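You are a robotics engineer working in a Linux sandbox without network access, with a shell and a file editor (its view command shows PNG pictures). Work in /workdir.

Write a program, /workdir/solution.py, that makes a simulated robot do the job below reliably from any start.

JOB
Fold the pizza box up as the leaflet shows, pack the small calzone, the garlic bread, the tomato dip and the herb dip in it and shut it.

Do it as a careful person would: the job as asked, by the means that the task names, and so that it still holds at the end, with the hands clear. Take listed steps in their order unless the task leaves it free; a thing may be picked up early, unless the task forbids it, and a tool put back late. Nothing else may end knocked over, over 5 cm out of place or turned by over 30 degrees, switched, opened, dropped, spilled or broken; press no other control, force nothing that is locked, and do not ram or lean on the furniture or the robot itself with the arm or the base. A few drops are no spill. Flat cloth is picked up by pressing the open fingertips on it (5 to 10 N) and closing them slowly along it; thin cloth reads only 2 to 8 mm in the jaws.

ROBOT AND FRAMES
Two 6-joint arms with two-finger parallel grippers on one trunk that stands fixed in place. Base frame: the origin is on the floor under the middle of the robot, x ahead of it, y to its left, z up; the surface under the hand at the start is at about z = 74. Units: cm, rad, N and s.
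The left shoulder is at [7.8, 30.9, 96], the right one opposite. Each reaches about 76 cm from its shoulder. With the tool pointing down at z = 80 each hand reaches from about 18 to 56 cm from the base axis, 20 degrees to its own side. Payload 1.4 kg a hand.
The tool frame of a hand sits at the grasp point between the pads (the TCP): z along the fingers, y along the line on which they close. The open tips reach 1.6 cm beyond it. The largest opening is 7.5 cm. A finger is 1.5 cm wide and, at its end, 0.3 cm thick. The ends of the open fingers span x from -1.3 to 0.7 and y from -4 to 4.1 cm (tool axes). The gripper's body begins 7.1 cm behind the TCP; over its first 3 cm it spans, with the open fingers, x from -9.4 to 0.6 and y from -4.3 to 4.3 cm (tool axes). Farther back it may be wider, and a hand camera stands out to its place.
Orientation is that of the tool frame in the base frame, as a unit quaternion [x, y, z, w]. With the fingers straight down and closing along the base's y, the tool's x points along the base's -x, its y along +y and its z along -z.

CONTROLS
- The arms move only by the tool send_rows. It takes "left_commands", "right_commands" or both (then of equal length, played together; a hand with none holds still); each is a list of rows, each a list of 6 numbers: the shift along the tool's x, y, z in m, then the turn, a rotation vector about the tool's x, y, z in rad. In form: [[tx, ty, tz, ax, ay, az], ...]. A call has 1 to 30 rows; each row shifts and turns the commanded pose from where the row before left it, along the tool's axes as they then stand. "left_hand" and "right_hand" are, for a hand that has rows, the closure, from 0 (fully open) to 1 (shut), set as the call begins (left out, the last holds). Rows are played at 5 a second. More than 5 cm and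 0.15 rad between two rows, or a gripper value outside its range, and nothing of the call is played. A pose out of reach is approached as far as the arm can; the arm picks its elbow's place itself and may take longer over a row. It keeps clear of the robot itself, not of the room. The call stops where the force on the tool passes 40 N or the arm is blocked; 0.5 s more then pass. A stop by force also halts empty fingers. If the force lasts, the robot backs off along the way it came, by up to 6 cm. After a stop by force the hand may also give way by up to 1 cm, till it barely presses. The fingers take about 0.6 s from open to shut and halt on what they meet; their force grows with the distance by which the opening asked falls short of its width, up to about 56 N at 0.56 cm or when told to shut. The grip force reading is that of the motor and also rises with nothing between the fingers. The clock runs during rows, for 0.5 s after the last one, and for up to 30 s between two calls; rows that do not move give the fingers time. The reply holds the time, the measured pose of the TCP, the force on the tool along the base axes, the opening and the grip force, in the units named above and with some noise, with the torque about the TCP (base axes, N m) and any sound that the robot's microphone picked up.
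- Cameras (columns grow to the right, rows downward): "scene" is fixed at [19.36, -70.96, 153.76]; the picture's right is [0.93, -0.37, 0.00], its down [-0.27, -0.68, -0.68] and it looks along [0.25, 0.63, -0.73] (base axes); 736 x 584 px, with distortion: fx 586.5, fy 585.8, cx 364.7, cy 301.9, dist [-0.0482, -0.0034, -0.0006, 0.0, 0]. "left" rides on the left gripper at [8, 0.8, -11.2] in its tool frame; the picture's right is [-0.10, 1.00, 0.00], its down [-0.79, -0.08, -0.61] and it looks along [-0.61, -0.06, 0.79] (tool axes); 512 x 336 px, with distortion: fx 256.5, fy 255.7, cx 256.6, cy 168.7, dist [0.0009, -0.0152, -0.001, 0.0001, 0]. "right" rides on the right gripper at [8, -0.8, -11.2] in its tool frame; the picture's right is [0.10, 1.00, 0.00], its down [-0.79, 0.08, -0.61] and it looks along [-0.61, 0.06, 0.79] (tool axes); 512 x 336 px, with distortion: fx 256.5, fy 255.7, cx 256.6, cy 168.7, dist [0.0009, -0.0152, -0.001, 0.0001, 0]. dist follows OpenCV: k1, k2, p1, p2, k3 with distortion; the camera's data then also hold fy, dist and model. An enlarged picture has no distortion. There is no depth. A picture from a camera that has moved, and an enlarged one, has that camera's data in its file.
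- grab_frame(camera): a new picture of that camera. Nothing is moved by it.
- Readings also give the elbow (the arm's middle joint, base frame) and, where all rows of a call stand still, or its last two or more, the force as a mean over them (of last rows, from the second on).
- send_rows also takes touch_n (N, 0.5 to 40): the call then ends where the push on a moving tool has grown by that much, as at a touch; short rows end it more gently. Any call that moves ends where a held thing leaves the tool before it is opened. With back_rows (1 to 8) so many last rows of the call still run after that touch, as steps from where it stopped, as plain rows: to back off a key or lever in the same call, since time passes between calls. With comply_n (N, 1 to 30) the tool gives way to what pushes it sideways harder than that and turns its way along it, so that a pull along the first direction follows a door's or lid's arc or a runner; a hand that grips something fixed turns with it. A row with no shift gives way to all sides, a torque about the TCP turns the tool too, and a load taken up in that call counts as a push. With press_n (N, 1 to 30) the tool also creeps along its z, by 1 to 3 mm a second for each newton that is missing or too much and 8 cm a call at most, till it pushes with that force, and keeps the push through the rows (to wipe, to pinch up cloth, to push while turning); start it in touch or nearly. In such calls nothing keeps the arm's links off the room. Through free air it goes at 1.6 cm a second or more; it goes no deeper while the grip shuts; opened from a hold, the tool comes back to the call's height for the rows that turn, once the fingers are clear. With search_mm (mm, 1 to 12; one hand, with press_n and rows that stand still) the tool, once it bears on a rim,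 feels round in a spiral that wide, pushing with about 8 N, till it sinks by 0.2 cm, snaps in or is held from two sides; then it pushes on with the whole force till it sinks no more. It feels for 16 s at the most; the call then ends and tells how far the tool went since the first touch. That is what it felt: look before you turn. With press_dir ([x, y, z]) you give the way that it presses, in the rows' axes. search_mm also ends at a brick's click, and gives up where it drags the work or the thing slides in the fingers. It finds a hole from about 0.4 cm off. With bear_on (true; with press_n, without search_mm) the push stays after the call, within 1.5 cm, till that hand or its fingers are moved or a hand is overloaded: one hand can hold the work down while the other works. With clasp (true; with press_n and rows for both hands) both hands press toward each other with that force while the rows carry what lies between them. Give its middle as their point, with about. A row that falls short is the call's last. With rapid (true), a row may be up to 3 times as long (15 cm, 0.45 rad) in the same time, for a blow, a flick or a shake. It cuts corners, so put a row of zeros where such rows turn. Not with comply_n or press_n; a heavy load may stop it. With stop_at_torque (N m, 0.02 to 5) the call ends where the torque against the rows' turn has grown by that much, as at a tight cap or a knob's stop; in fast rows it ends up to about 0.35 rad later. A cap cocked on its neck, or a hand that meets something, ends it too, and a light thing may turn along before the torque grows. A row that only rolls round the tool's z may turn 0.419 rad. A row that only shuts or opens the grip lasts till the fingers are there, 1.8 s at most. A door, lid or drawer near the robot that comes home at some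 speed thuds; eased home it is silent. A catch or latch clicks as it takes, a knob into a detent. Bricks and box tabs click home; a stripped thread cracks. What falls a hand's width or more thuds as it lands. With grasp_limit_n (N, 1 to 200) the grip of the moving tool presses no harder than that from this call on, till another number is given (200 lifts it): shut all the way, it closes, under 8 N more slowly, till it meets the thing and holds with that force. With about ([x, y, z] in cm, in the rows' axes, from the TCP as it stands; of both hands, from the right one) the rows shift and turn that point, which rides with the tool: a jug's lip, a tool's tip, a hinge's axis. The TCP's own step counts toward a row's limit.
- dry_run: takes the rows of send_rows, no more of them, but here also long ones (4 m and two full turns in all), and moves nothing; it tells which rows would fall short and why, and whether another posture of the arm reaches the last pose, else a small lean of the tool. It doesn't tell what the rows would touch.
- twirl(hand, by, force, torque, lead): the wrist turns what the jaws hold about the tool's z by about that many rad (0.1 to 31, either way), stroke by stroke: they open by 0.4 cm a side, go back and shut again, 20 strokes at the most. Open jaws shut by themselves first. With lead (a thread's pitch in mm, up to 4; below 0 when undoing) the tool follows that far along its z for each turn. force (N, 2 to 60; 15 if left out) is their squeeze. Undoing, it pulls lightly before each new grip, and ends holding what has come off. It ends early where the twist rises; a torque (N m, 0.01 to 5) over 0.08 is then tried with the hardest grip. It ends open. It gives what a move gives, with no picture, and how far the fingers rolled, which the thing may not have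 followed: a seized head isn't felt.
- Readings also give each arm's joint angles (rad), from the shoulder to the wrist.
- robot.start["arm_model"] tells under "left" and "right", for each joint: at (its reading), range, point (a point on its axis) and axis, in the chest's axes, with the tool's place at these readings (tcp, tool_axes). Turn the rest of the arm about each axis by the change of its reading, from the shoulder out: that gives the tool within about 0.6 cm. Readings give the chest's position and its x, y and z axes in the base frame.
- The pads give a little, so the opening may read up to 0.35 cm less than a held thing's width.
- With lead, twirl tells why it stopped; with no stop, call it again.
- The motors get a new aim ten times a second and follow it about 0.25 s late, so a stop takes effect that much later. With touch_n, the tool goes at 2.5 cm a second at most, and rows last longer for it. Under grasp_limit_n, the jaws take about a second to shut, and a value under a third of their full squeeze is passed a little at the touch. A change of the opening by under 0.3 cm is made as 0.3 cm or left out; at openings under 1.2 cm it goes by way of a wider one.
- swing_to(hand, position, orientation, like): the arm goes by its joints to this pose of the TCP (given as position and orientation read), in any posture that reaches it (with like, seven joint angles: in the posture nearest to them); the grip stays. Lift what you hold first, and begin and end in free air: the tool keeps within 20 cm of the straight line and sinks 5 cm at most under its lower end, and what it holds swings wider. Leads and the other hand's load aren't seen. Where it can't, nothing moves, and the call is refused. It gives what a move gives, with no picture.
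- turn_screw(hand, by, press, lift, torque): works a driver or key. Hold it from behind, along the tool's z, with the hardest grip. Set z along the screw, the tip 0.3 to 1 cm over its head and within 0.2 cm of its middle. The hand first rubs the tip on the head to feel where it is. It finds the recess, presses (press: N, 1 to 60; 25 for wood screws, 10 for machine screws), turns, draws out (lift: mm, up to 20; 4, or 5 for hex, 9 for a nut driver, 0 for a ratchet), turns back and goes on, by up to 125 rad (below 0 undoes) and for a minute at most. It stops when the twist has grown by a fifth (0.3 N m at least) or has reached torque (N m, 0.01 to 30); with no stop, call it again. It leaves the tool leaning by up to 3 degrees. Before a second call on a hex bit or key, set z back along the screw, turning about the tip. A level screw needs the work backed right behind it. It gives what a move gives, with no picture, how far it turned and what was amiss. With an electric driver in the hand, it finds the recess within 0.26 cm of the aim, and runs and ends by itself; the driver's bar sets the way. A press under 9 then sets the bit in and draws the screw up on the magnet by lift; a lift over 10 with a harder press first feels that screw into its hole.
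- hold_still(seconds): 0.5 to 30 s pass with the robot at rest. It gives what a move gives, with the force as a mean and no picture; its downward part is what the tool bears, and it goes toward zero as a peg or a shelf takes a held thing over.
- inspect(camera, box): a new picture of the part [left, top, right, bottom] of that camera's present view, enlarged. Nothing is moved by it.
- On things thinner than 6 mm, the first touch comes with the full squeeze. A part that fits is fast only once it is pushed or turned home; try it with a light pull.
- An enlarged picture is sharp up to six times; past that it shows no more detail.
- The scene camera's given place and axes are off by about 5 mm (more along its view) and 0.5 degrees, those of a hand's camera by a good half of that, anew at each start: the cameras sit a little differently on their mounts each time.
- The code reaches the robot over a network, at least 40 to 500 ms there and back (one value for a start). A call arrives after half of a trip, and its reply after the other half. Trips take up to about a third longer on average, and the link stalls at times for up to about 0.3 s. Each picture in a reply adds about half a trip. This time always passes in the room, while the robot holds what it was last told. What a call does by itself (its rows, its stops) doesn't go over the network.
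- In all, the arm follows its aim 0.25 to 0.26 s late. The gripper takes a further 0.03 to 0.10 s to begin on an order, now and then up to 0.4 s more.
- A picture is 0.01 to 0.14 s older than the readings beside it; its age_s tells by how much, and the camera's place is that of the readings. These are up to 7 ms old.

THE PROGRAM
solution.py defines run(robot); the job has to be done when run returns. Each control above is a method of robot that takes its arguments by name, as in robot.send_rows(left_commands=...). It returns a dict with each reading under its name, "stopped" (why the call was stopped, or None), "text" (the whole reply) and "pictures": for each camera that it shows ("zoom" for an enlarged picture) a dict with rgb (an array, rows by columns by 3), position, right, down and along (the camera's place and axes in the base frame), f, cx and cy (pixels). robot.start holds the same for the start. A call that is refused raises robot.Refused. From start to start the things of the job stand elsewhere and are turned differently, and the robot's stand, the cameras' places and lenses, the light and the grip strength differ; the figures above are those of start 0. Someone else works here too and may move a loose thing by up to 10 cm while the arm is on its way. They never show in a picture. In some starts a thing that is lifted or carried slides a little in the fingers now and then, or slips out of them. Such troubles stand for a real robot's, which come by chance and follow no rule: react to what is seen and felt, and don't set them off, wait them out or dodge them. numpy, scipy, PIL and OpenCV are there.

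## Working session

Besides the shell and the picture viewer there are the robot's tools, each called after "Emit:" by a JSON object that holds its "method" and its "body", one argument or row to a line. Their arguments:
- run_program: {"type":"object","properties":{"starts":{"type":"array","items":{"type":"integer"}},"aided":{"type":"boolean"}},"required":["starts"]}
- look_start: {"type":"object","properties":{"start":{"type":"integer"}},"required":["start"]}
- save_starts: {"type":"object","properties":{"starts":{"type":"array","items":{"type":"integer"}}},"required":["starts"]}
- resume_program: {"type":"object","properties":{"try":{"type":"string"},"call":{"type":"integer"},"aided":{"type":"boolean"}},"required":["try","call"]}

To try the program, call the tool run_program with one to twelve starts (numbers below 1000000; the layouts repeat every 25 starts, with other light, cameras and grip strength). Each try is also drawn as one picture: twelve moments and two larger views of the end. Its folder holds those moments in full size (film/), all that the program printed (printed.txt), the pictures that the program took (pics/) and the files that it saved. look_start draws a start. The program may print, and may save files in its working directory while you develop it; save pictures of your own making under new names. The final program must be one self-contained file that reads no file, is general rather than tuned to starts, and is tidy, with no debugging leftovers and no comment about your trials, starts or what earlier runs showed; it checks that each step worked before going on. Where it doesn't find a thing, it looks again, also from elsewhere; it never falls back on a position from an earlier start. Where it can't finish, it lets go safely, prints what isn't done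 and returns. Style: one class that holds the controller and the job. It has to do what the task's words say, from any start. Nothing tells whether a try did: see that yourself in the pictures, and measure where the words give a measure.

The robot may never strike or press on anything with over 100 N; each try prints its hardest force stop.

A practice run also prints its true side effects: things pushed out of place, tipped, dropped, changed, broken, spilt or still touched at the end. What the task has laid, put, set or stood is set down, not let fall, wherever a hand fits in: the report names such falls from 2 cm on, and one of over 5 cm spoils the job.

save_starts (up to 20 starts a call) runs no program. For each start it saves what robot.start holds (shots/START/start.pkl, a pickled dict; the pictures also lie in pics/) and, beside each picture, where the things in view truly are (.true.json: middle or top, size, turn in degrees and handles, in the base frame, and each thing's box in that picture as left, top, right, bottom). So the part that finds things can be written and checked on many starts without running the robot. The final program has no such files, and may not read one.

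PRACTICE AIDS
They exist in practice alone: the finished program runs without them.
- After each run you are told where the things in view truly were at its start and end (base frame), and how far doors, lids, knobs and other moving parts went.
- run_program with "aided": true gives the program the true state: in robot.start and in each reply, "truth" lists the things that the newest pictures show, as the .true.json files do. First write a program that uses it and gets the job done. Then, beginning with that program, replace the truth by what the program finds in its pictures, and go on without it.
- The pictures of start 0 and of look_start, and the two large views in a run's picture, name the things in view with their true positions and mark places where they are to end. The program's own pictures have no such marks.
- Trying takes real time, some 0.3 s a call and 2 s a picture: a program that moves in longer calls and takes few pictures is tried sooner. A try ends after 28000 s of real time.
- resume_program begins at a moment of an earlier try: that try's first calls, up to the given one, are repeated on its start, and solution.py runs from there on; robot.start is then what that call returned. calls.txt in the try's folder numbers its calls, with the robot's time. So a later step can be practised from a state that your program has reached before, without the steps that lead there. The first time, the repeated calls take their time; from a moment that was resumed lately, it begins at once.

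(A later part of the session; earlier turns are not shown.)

```bash
cd /workdir && wc -l src/*.py dev/*.py && cat src/a_geom.py
```

```text
  318 src/a_geom.py
  278 src/c_motion.py
  237 src/e_steps.py
  225 dev/base.py
   75 dev/base0.py
    6 dev/begin.py
    8 dev/build.py
   24 dev/cal0.py
   16 dev/cal1.py
    2 dev/cal_0.py
   30 dev/cam.py
   77 dev/dev.py
   25 dev/e1.py
   30 dev/e2.py
   75 dev/fit0.py
    7 dev/keys.py
   15 dev/mont.py
    4 dev/off.py
  228 dev/old_steps.py
   16 dev/probe.py
   24 dev/x1.py
   29 dev/x2.py
   36 dev/x3.py
   25 dev/x4.py
   28 dev/x5.py
 1838 total
"""Folds the pizza box, packs it and shuts it. Lengths in cm, angles in degrees, joints in rad."""
import itertools
from types import SimpleNamespace

import cv2
import numpy as np
from scipy.sparse.csgraph import dijkstra
from scipy.spatial.distance import cdist
from scipy.spatial.transform import Rotation

HANDS = ('left', 'right')
OTHER = {'left': 'right', 'right': 'left'}
TABLE = 74.0
EX, EY, UP = np.eye(3)


# ---------------------------------------------------------------- poses (4 x 4 matrices)

def vec(*values):
    return np.array(values, float)


def unit(v):
    return v / np.linalg.norm(v, axis=-1, keepdims=True)


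def cos(degrees):
    return np.cos(np.radians(degrees))


def sin(degrees):
    return np.sin(np.radians(degrees))


def shift(*offset):
    pose = np.eye(4)
    pose[:3, 3] = np.ravel(offset)
    return pose


def spin(rotvec, about=(0, 0, 0)):
    """The turn by one or many rotation vectors (rad) about a point."""
    pose = np.tile(np.eye(4), np.shape(rotvec)[:-1] + (1, 1))
    pose[..., :3, :3] = Rotation.from_rotvec(rotvec).as_matrix()
    pose[..., :3, 3] = about - pose[..., :3, :3] @ about
    return pose


def turn(axis, degrees, about=(0, 0, 0)):
    return spin(np.radians(degrees) * axis, about)


def rotvec_of(pose):
    return Rotation.from_matrix(pose[..., :3, :3]).as_rotvec()


def apply(pose, points):
    return np.asarray(points) @ pose[:3, :3].T + pose[:3, 3]


def on_table(x, y, yaw=0.0):
    return shift(x, y, TABLE) @ turn(UP, yaw)


def yaw_of(pose):
    return np.degrees(np.arctan2(pose[1, 0], pose[0, 0]))


def difference(a, b):
    """Shift and rotation vector, in the base axes, that lead from pose a to pose b."""
    return np.concatenate([b[..., :3, 3] - a[..., :3, 3], rotvec_of(b @ np.linalg.inv(a))], -1)


def nudge(pose, step):
    return shift(step[:3]) @ spin(step[3:], pose[:3, 3]) @ pose


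# ---------------------------------------------------------------- the arms

JOINTS = [0, 1, 3, 4, 5, 6]  # the third of the seven readings is no joint
STIFFNESS = vec(80, 80, 80, 10, 10, 10) * 100  # N cm per rad
FRICTION = vec(6.5, 30, 19, 20.5, 17, 13) / 1000  # how far a moving joint trails its aim
TIP = 1.6  # the fingertips lie this far beyond the TCP
OPEN = 7.5
# The hand as balls in the tool frame: x, z, radius for a finger; x, y, z, radius for the rest.
FINGER_BALLS = vec(
    (0, 1.3, .3), (0, .5, .35), (-1.2, .5, .35), (0, -.5, .4), (-1.2, -.5, .4), (-2.4, -.5, .4),
    (-.1, -1.8, .65), (-1.8, -1.8, .65), (-3.5, -1.8, .65),
    (-.3, -3.2, .95), (-2.2, -3.2, .95), (-4, -3.2, .95), (-5.7, -3.5, .95),
    (-.5, -5, 1.4), (-2.5, -5, 1.4), (-4.5, -5, 1.4), (-6.7, -4.7, 1.4), (-8.8, -4.8, 1.4))
PALM_BALLS = vec(
    *[(x, y, -7.5, 1.7) for x in (-8, -5.6, -3.2, -.8) for y in (-3, 0, 3)],
    *[(-4.4, 0, z, 3.1) for z in (-10.5, -13.5, -16.5)], (-8.3, 0, -10.5, 2),
    (1, 0, -11.7, 1), (3.3, 0, -11.7, 1), (5.6, 0, -11.7, 1), (8.6, 0, -11.7, 2.4))
TIP_OUTLINE = vec(*[(x, side * y, z) for side in (1, -1) for x, y, z in (
    (.5, .3, TIP), (-.6, .3, TIP), (.5, .6, .3), (-2, .6, .3))])


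def arm_from(model, chest):
    """The geometry of an arm from its entry in arm_model."""
    arm = SimpleNamespace(at=np.array(model['at'])[JOINTS], tool=shift(model['tcp'] + chest))
    arm.low, arm.high = np.array(model['range'])[JOINTS].T
    point = arm.point = np.array(model['point'])[JOINTS] + chest
    axis = arm.axis = unit(np.array(model['axis'])[JOINTS])
    arm.tool[:3, :3] = Rotation.from_matrix(np.transpose(model['tool_axes'])).as_matrix()
    wrist = point[4] + axis[4] * ((point[5] - point[4]) @ axis[4])
    arm.wrist = apply(np.linalg.inv(arm.tool), wrist)
    arm.flaws = np.tile(np.eye(4), (6, 1, 1))
    arm.sag = np.zeros(4)
    fore = apply(spin(axis[2] * .24), unit(point[3] - point[2]))
    out = unit(point[4] - wrist)
    rods = [(1, point[1], point[2], 4.3, 7),
            (1, point[2] - 1.5 * axis[2], point[2] + 1.5 * axis[2], 5, 2),
            (2, point[3] - 21 * fore, point[3] - 18 * fore, 5, 2),
            (2, point[3] - 15 * fore, point[3], 3.8, 6),
            (2, point[3] - 1.5 * axis[2], point[3] + 1.5 * axis[2], 3.9, 2),
            (3, wrist + 4.5 * out, wrist + 7.5 * out, 3.8, 2),
            (3, (point[3] + point[4]) / 2, point[4], 3.8, 1)]
    arm.ball_link = [link for link, _, _, _, count in rods for _ in range(count)]
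    arm.balls = vec(*[(*p, r) for _, a, b, r, count in rods for p in np.linspace(a, b, count)])
    return arm


def links(arm, q, flawed=False):
    """For each row of joint angles, how the six links have moved from the model's posture."""
    q = np.atleast_2d(q)
    pose, poses = np.eye(4), []
    for i in range(6):
        if flawed:
            pose = pose @ arm.flaws[i]
        pose = pose @ spin(np.outer(q[:, i] - arm.at[i], arm.axis[i]), arm.point[i])
        poses.append(pose)
    return np.stack(poses, 1)


def joint_lines(arm, q):
    """Points and axes of the joints, and the pose of the tool."""
    moved = links(arm, q)
    points = np.einsum('nkij,kj->nki', moved[..., :3, :3], arm.point) + moved[..., :3, 3]
    return points, np.einsum('nkij,kj->nki', moved[..., :3, :3], arm.axis), moved[:, 5] @ arm.tool


def jacobian(arm, q, at=(0, 0, 0)):
    points, axes, tool = joint_lines(arm, q)
    place = tool[:, :3, :3] @ at + tool[:, :3, 3]
    return np.concatenate([np.cross(axes, place[:, None] - points), axes], -1).swapaxes(1, 2)


def weight_torques(arm, q):
    """The torque of the arm's own weight on joints 2 to 5 (N m)."""
    points, axes, tool = joint_lines(arm, q)
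    hand = (2 * points[:, 5:] + tool[:, None, :3, 3]) / 3
    middles = np.concatenate([(points[:, 1:5] + points[:, 2:6]) / 2, hand], 1)
    masses = np.triu(np.ones((4, 5))) * vec(1.3, 1, .45, .4, .7)
    levers = masses @ middles - masses.sum(1)[:, None] * points[:, 1:5]
    return .098 * np.sum(np.cross(levers, -UP) * axes[:, 1:5], -1)


def read_pose(arm, q):
    """The tool's pose as the robot reckons it."""
    return links(arm, q)[:, 5] @ arm.tool


def true_pose(arm, q):
    """The tool's pose with the flaws that the cameras have shown."""
    q = np.array(q, ndmin=2)
    q[:, 1:5] += weight_torques(arm, q) * arm.sag
    return links(arm, q, flawed=True)[:, 5] @ arm.tool


def solve(arm, poses):
    """Joint angles of the flawless arm for tool poses, and the reach that is left over."""
    poses = np.concatenate([[arm.tool], np.reshape(poses, (-1, 4, 4))])
    x, y, z = poses[:, :3, 0], poses[:, :3, 1], poses[:, :3, 2]
    wrist = poses[:, :3, :3] @ arm.wrist + poses[:, :3, 3] - arm.point[0]
    outward = unit(wrist * (1, 1, 0))
    across = np.cross(UP, outward)
    fifth = unit(np.cross(z, across))

    def flat(v, ahead=outward):
        return np.sum(v * ahead, -1) + 1j * v[..., 2]

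    shoulder, elbow, fourth = flat(arm.point[1:4] - arm.point[0], outward[0])
    pitch = flat(fifth) / flat(fifth)[0]
    span = flat(wrist) + (fourth - flat(wrist)[0]) * pitch - shoulder
    upper, fore, length = abs(elbow - shoulder), abs(fourth - elbow), abs(span)
    rise = np.angle(span) + np.arccos(
        np.clip((upper ** 2 + length ** 2 - fore ** 2) / (2 * upper * length), -1, 1))
    slope = np.angle(span - upper * np.exp(1j * rise))
    q = np.stack([
        np.arctan2(outward[:, 1], outward[:, 0]) * arm.axis[0, 2],
        -rise, rise - slope, slope - np.angle(pitch),
        np.arcsin(np.sum(z * across, 1)) * np.sign(arm.axis[4] @ fifth[0]),
        np.arctan2(np.sum(fifth * y, 1), -np.sum(fifth * x, 1)) * np.sign(arm.axis[5] @ z[0])], 1)
    return q[1:] - q[0] + arm.at, (upper + fore - length)[1:]


def solve_true(arm, poses):
    """Joint readings at which the real arm has its tool at these poses."""
    poses = np.reshape(poses, (-1, 4, 4))
    q = solve(arm, poses)[0]
    weight = vec(1, 1, 1, 15, 15, 15)[:, None]
    for _ in range(6):
        miss = difference(true_pose(arm, q), poses)[..., None] * weight
        slope = (jacobian(arm, q) * weight).swapaxes(1, 2)
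        step = np.linalg.solve(slope @ slope.swapaxes(1, 2) + .5 * np.eye(6), slope @ miss)
        q = np.clip(q + step[..., 0].clip(-.2, .2), arm.low + .01, arm.high - .01)
    return q


def balls(arm, q, width):
    """The arm as balls: their middles for each posture, their radii and the room each likes."""
    x, z, radius = FINGER_BALLS.T
    fingers = [np.c_[x, side * (width / 2 + .8 * radius), z, radius] for side in (1, -1)]
    hand = np.vstack([PALM_BALLS] + fingers)
    middles = np.vstack([arm.balls[:, :3], apply(arm.tool, hand[:, :3])])
    moved = links(arm, q)[:, arm.ball_link + [5] * len(hand)]
    room = np.r_[np.full(len(arm.balls), 3.0), np.clip(.25 * (TIP - hand[:, 2]), .5, 3)]
    return SimpleNamespace(
        middle=np.einsum('nkij,kj->nki', moved[..., :3, :3], middles) + moved[..., :3, 3],
        radius=np.r_[arm.balls[:, 3], hand[:, 3]], room=room,
        at_tip=np.r_[np.zeros(len(arm.balls), bool), hand[:, 2] > 0])


def block(pose, low, high):
    """An obstacle: a cuboid between two corners, given in the frame of a pose."""
    return np.linalg.inv(pose @ shift(np.add(low, high) / 2)), np.subtract(high, low) / 2


def block_distance(solid, points):
    beyond = np.abs(apply(solid[0], points)) - solid[1]
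    return np.sqrt(np.square(np.maximum(beyond, 0)).sum(-1))


def finger_pose(point, tilt=0.0, lean=0.0, roll=0.0, width=0.0):
    """A tool pointing down with the tip of its -y finger at a point, closing along y.

    tilt swings the fingertips toward +y, lean toward -x, and roll turns the hand round them.
    """
    axes = np.eye(4)
    axes[:3, :3] = Rotation.from_euler('XYZ', (tilt, lean + 180, -roll), degrees=True).as_matrix()
    return shift(point + width / 2 * vec(0, cos(tilt), sin(tilt)) - TIP * axes[:3, 2]) @ axes


# ---------------------------------------------------------------- the box

CARD = .27


def box_panels():
    """The flat blank: origin in the middle of the base, y toward the lid, z up."""
    panels = {}

    def add(name, parent, pivot, outward, corners):
        corners = np.c_[corners, np.full(len(corners), CARD / 2)]
        pivot, outward = vec(*pivot, CARD / 2), vec(*outward, 0)
        hinge = shift(pivot)
        hinge[:3, :2] = np.transpose([np.cross(UP, outward), -outward])
        panels[name] = SimpleNamespace(parent=parent, hinge=hinge, corners=corners,
                                       length=((corners - pivot) @ outward).max())

    def both(*half):
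        return list(half) + [(-x, y) for x, y in reversed(half)]

    add('base', None, (0, 0), (0, -1), both((9.65, -10.18), (9.65, 10.17)))
    add('front', 'base', (0, -10.18), (0, -1), both((9.8, -15.05), (9.8, -10.18)))
    add('top', 'front', (0, -15.05), (0, -1), both((9.36, -15.75), (9.4, -15.05)))
    add('inner', 'top', (0, -15.75), (0, -1), both(
        (3.55, -20.4), (3.75, -20.7), (6.85, -20.7), (7.08, -20.4), (9.05, -20.4), (9.36, -15.75)))
    add('back', 'base', (0, 10.17), (0, 1), both((9.68, 10.17), (9.68, 15.04)))
    add('lid', 'back', (0, 15.04), (0, 1), both((9.27, 15.04), (9.27, 34.36)))
    add('flap', 'lid', (0, 34.36), (0, 1), both((8.72, 34.36), (7.55, 38.57)))
    for name, s in (('left', -1), ('right', 1)):
        side, flip = name + ' side', vec(s, 1)
        add(side, 'base', (9.65 * s, 0), (s, 0),
            flip * [(9.65, -9.82), (14.52, -9.82), (14.52, 9.82), (9.65, 9.82)])
        add(name + ' front ear', side, (12.17 * s, -9.82), (0, -1), flip * [
            (9.98, -15.77), (13.25, -15.77), (14.35, -13.75), (14.35, -9.82), (9.98, -9.82)])
        add(name + ' back ear', side, (12.17 * s, 9.82), (0, 1), flip * [
            (9.98, 9.82), (14.35, 9.82), (14.35, 13.5), (13.28, 15.53), (9.98, 15.53)])
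        add(name + ' wing', 'lid', (9.2 * s, 26.3), (s, 0), flip * [
            (9.2, 15.75), (10.1, 16.05), (10.95, 16.7), (11.7, 17.6), (12.4, 18.7), (13.3, 20.35),
            (13.3, 32.25), (9.2, 33.75)])
    return panels


PANELS = box_panels()


def panel_poses(box, folds):
    """For each panel, the pose that takes the flat blank's coordinates to where it stands."""
    poses = {None: box}
    for name, panel in PANELS.items():
        crease = turn(panel.hinge[:3, 0], -folds.get(name, 0), panel.hinge[:3, 3])
        poses[name] = poses[panel.parent] @ crease
    return poses


def polar(along, angle, radius):
    """A point of a panel folded by an angle, in the frame of its hinge (y points inward)."""
    return vec(along, -radius * cos(angle), radius * sin(angle))


FRONT = ('front', 'top', 'inner')
LIFT = (0, 14, 27, 40, 62)
GAP = 5.0
DEPTH = 1.4
ARC_FORCE = ((2, 0), (4, 1), (5, 1), (5.5, 0), (5.5, -3), (4.5, -5.5))
ARC = (30, 50, 70, 90, 120, 150)  # a crease keeps a right angle only after being bent to its end
EAR_ARC = (-20, 20, 55, 90, 115, 142)
# Rolling the inner wall in: y and z of the inner fingertip, tilt, opening, and force in y and z.
ROLL = ((-10, 10, 25, 5.5, 0, 0), (-9.3, 4.3, 25, 5.5, 0, 0), (-5.9, 5.7, 25, 5.5, 0, 0),
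        (-3, 7.8, 22, 5.5, 1.5, .5), (0, 8.5, 20, 5.5, 2, 0), (2, 8.3, 20, 5.5, 2.5, -.5),
        (3.3, 7.1, 20, 5.5, 2, -2), (3.7, 5.2, 20, 5.5, 1.5, -3),
        (3.7, 4.2, 14, 4.2, 2, -3), (3.2, 3.1, 7, 3.4, 2, -3), (2.3, 2.2, 0, 2.4, 2, -2),
        (1.2, 1.8, 0, 1.3, 2, 0))
```

```bash
cd /workdir && cat src/c_motion.py
```

```text
# ---------------------------------------------------------------- the controller and the job

ROBOT_BODY = [block(np.eye(4), (-10, -46, 83), (18.2, 46, 89.5)),
              block(np.eye(4), (-8, -8, 0), (8, 8, 84)),
              block(np.eye(4), (-8, -4, 88), (3, 4, 160))]
TABLE_TOP = block(np.eye(4), (-200, -200, 0), (200, 200, TABLE))
TOO_TIGHT = .75  # 0 is ample room or play, 1 is a touch or a joint at its end


def option(poses, width=0.0, cost=0.0, **notes):
    """One way for a hand to do a step."""
    return SimpleNamespace(poses=np.array(poses), width=width, cost=cost, **notes)


def tightness_cost(tightness):
    return 6 * np.maximum(tightness, 0) ** 2 + 30 * (tightness > TOO_TIGHT)


def crowding(a, b):
    """How tight it gets between two arms, over all their postures."""
    gaps = cdist(a.middle.reshape(-1, 3), b.middle.reshape(-1, 3))
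    gaps = gaps.reshape(len(a.middle), -1, len(b.middle), len(b.radius)).min((0, 2))
    return 1 - (gaps - a.radius[:, None] - b.radius).min() / 4


class Job:
    def __init__(self, robot):
        self.robot = robot
        self.reading = robot.start
        self.arms = {}
        chest = np.array(robot.start['chest position'])
        for hand in HANDS:
            arm = self.arms[hand] = arm_from(robot.start['arm_model'][hand], chest)
            arm.goal = self.joints(hand)
            arm.command = read_pose(arm, arm.goal)[0]
            arm.lead, arm.trim, arm.force, arm.width = np.zeros(6), np.zeros(6), np.zeros(3), OPEN
        self.box = None
        self.folds = {}
        self.things = {}
        self.table_edge = None
        self.front_hand, self.rear_hand = None, None
        self.random = np.random.default_rng(0)

    # ------------------------------------------------------------ moving

    def joints(self, hand):
        return np.array(self.reading[hand + '_joint angles'])[JOINTS]

    def pose(self, hand):
        return true_pose(self.arms[hand], self.joints(hand))[0]

    def goal(self, hand):
        return true_pose(self.arms[hand], self.arms[hand].goal)[0]

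    def call(self, control, **arguments):
        reply = getattr(self.robot, control)(**arguments)
        if 'left_position' in reply:
            self.reading = reply
        return reply

    def send(self, aims, **settings):
        """Sends the arms through these joint aims, with the fingers at their set widths."""
        poses = {hand: np.concatenate([[arm.command], read_pose(
            arm, np.clip(aims[hand], arm.low + .003, arm.high - .003))])
            for hand, arm in self.arms.items() if hand in aims}
        steps = {hand: np.linalg.inv(p[:-1]) @ p[1:] for hand, p in poses.items()}
        parts = np.max([np.maximum(np.linalg.norm(s[:, :3, 3], axis=1) / 4.9,
                                   np.linalg.norm(rotvec_of(s), axis=1) / .148)
                        for s in steps.values()], 0).astype(int) + 1
        rows = {hand: [np.r_[apply(spin(-w * k / n), step[:3, 3]) / 100, w] / n
                       for step, w, n in zip(s, rotvec_of(s), parts) for k in range(n)]
                for hand, s in steps.items()}
        for first in range(0, parts.sum(), 30):
            batch = {hand + '_commands': np.array(r[first:first + 30]).tolist()
                     for hand, r in rows.items()}
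            if 'fall short' in self.call('dry_run', **batch)['text']:
                self.break_off(aims, 'a move is out of reach')
            grips = {hand + '_hand': 1 - self.arms[hand].width / OPEN for hand in aims}
            reply = self.call('send_rows', **batch, **grips, **settings)
            cut_short = reply['stopped'] or 'out of reach' in reply['text']
            for hand in aims:
                arm = self.arms[hand]
                for row in rows[hand][first:first + 30]:
                    arm.command = arm.command @ shift(100 * row[:3]) @ spin(row[3:])
                if cut_short:
                    arm.command = read_pose(arm, self.joints(hand))[0]
            if cut_short:
                self.break_off(aims, 'a move was cut short')

    def break_off(self, hands, why):
        """After a move that was not played out, goes on from where the arms are."""
        for hand in hands:
            arm = self.arms[hand]
            arm.goal, arm.lead, arm.force = self.joints(hand), np.zeros(6), np.zeros(3)
        raise RuntimeError(why)

    def aims(self, hand, goals, forces):
        """Joint aims that lead the goals by the joints' friction and by the force to be given."""
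        arm = self.arms[hand]
        aims = []
        for goal in goals:
            arm.lead = np.clip(arm.lead + (goal - arm.goal) * FRICTION / .002, -FRICTION, FRICTION)
            arm.goal = goal
            aims.append(goal + arm.lead + arm.trim)
        arm.force = forces[-1]
        levers = jacobian(arm, goals, TIP * UP)[:, :3]
        return aims + np.einsum('nij,ni->nj', levers, forces) / STIFFNESS

    def follow(self, hand, poses, force=None, width=None, pace=1.5, **settings):
        """Moves on straight lines through poses, pushing with one force or with one at each."""
        arm = self.arms[hand]
        poses = np.concatenate([[self.goal(hand)], np.reshape(poses, (-1, 4, 4))])
        forces = np.tile(arm.force, (len(poses), 1))
        if force is not None:
            forces[1:] = force
        if width is not None:
            arm.width = width
        way, pushes = [], []
        for k, step in enumerate(difference(poses[:-1], poses[1:])):
            change = forces[k + 1] - forces[k]
            size = max(np.linalg.norm(step * (1, 1, 1, 14, 14, 14)) / pace, abs(change).max() / 6)
            for share in np.linspace(0, 1, int(size) + 2)[1:]:
                way.append(nudge(poses[k], step * share))
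                pushes.append(forces[k] + change * share)
        self.send({hand: self.aims(hand, solve_true(arm, way), pushes)}, **settings)

    def together(self, ways):
        """Moves both hands in step, each through its own row of poses."""
        self.send({hand: self.aims(hand, solve_true(self.arms[hand], poses), np.zeros((len(poses), 3)))
                   for hand, poses in ways.items()})

    def push(self, hand, force):
        self.follow(hand, self.goal(hand), force)

    def grip(self, hand, width, rows=2, **settings):
        """Sets the opening and returns what it comes to."""
        arm = self.arms[hand]
        arm.width = width
        self.send({hand: self.aims(hand, [arm.goal] * rows, [arm.force] * rows)}, **settings)
        return self.reading[hand + '_grip_width']

    def settle(self, hand, within=.15):
        """Works the joints that friction holds off their goals closer to them."""
        arm = self.arms[hand]
        levers = jacobian(arm, arm.goal)[0, :3]
        for _ in range(4):
            miss = arm.goal - self.joints(hand)
            if np.linalg.norm(levers @ miss) < within:
                break
            matters = abs(miss) * np.linalg.norm(levers, axis=0).clip(10) > within / 2
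            led = np.sign(miss) * arm.lead > .8 * FRICTION
            arm.trim = arm.trim + matters * led * .9 * miss.clip(-.025, .025)
            arm.lead = np.where(matters & ~led, .85 * np.sign(miss) * FRICTION, arm.lead)
            self.grip(hand, arm.width, rows=1)

    # ------------------------------------------------------------ planning

    def solids(self, without=(), box=None, **folds):
        """All that the arms have to keep clear of."""
        named = dict(self.things)
        if self.box is not None:
            poses = panel_poses(self.box if box is None else box, {**self.folds, **folds})
            for name, panel in PANELS.items():
                named[name] = block(poses[name], panel.corners.min(0) - CARD / 2 * UP,
                                    panel.corners.max(0) + CARD / 2 * UP)
        return [TABLE_TOP] + [solid for name, solid in named.items() if name not in without]

    def tightness(self, hand, q, width, solids, tips=False):
        """For each posture, how tight it is at the joints' ends and among the solids."""
        arm = self.arms[hand]
        body = balls(arm, q, width)
        gap = np.min([block_distance(solid, body.middle) for solid in solids], 0)
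        for solid in ROBOT_BODY:
            gap[:, 5:] = np.minimum(gap[:, 5:], block_distance(solid, body.middle[:, 5:]))
        tight = (1 - (gap - body.radius) / body.room)[:, ~body.at_tip | tips].max(1)
        return np.maximum(tight, 1 - np.minimum(q - arm.low, arm.high - q).min(1) / .4), body

    def rate(self, hand, options, solids, frame=np.eye(4)):
        """The options, given in a frame, that the hand can carry out: the cheapest first."""
        arm = self.arms[hand]
        poses = frame @ np.array([way.poses for way in options])
        q, spare = solve(arm, poses)
        q, spare = q.reshape(len(options), -1, 6), spare.reshape(len(options), -1).min(1)
        fits = np.flatnonzero((spare > 1) & ((q > arm.low + .1) & (q < arm.high - .1)).all((1, 2)))
        if not len(fits):
            return []
        tight, body = self.tightness(hand, q[fits].reshape(-1, 6), options[0].width, solids)
        tight = np.maximum(tight.reshape(len(fits), -1).max(1), 1 - spare[fits] / 4)
        rated = []
        for k, t, middle in zip(fits, tight, np.split(body.middle, len(fits))):
            if t <= TOO_TIGHT:
                way = SimpleNamespace(**vars(options[k]), hand=hand)
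                way.poses, way.cost = poses[k], way.cost + tightness_cost(t)
                way.body = SimpleNamespace(middle=middle, radius=body.radius)
                rated.append(way)
        return sorted(rated, key=lambda way: way.cost)

    @staticmethod
    def best_beside(ways, body):
        """The best of the rated ways, and its cost, with the other arm where body says."""
        cost, best = np.inf, None
        for way in ways:
            if way.cost >= cost:
                break
            total = way.cost + tightness_cost(crowding(way.body, body))
            if total < cost:
                cost, best = total, way
        return cost, best

    def best_pair(self, holds, works):
        """The cost and the two ways that go best together."""
        best = np.inf, None, None
        for work in works[::len(works) // 3 + 1] if holds else []:
            for _ in range(2):
                hold = self.best_beside(holds, work.body)[1]
                cost, work = self.best_beside(works, hold.body)
            if cost + hold.cost < best[0]:
                best = cost + hold.cost, hold, work
            if best[0] < holds[0].cost + works[0].cost + .5:
                break
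        return best

    def body(self, hand):
        arm = self.arms[hand]
        return balls(arm, solve(arm, self.pose(hand))[0], arm.width)

    def travel(self, hand, pose, width=None, without=()):
        """Takes the hand to a pose on a way that keeps clear of everything."""
        arm = self.arms[hand]
        widest = max(arm.width, width or 0)
        solids, other = self.solids(without), self.body(OTHER[hand])

        def tightness(q):
            tight, body = self.tightness(hand, q, widest, solids, tips=True)
            gaps = np.linalg.norm(body.middle[:, :, None] - other.middle[0], axis=-1)
            return np.maximum(tight, 1 - (gaps - body.radius[:, None] - other.radius).min((1, 2)) / 4)

        def line(a, b, step):
            return np.linspace(a, b, int(abs(b - a).max() / step) + 2)[1:]

        ends = np.array([self.goal(hand), pose])
        lifted = [shift(0, 0, z) @ ends for z in (0, 4, 9, 15)]
        nodes = solve(arm, np.concatenate(lifted + [[self.rest_pose(hand)]]))[0]
        nodes[2:] = nodes[2:].clip(arm.low + .25, arm.high - .25)
        at_ends = tightness(nodes[:2])
        for spread, allowed in ((.2, .4), (.35, .55), (.5, TOO_TIGHT)):
            seeds = nodes[self.random.integers(0, 9, (2, 60))]
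            share = self.random.random((60, 1))
            extra = seeds[0] * share + seeds[1] * (1 - share) + self.random.normal(0, spread, (60, 6))
            nodes = np.vstack([nodes, extra[tightness(extra) < allowed]])
            weighted = nodes * (2, 2, 1.5, 1, 1, .5)
            lengths = cdist(weighted, weighted) + .05
            for _ in range(150):
                distance, before = dijkstra(lengths, indices=1, return_predecessors=True)
                if np.isinf(distance[0]):
                    break
                k, goals = 0, []
                while k != 1:
                    q = line(nodes[k], nodes[before[k]], .04)
                    near_end = (at_ends + .05 - cdist(q, nodes[:2])).max(1)
                    if np.any(tightness(q) > np.maximum(allowed, near_end)):
                        lengths[k, before[k]] = lengths[before[k], k] = np.inf
                        break
                    goals.extend(line(nodes[k], nodes[before[k]], .11))
                    k = before[k]
                else:
                    arm.width, arm.trim = arm.width if width is None else width, np.zeros(6)
                    goals = solve_true(arm, read_pose(arm, goals))
                    return self.send({hand: self.aims(hand, goals, np.zeros((len(goals), 3)))})
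        raise RuntimeError('the %s hand finds no way' % hand)

    def rest_pose(self, hand):
        return finger_pose(vec(30, 1.2 * self.arms[hand].point[0, 1], TABLE + 19), lean=-10)

    def rest(self, hand):
        if np.linalg.norm(difference(self.goal(hand), self.rest_pose(hand))) > 1:
            self.travel(hand, self.rest_pose(hand))
```

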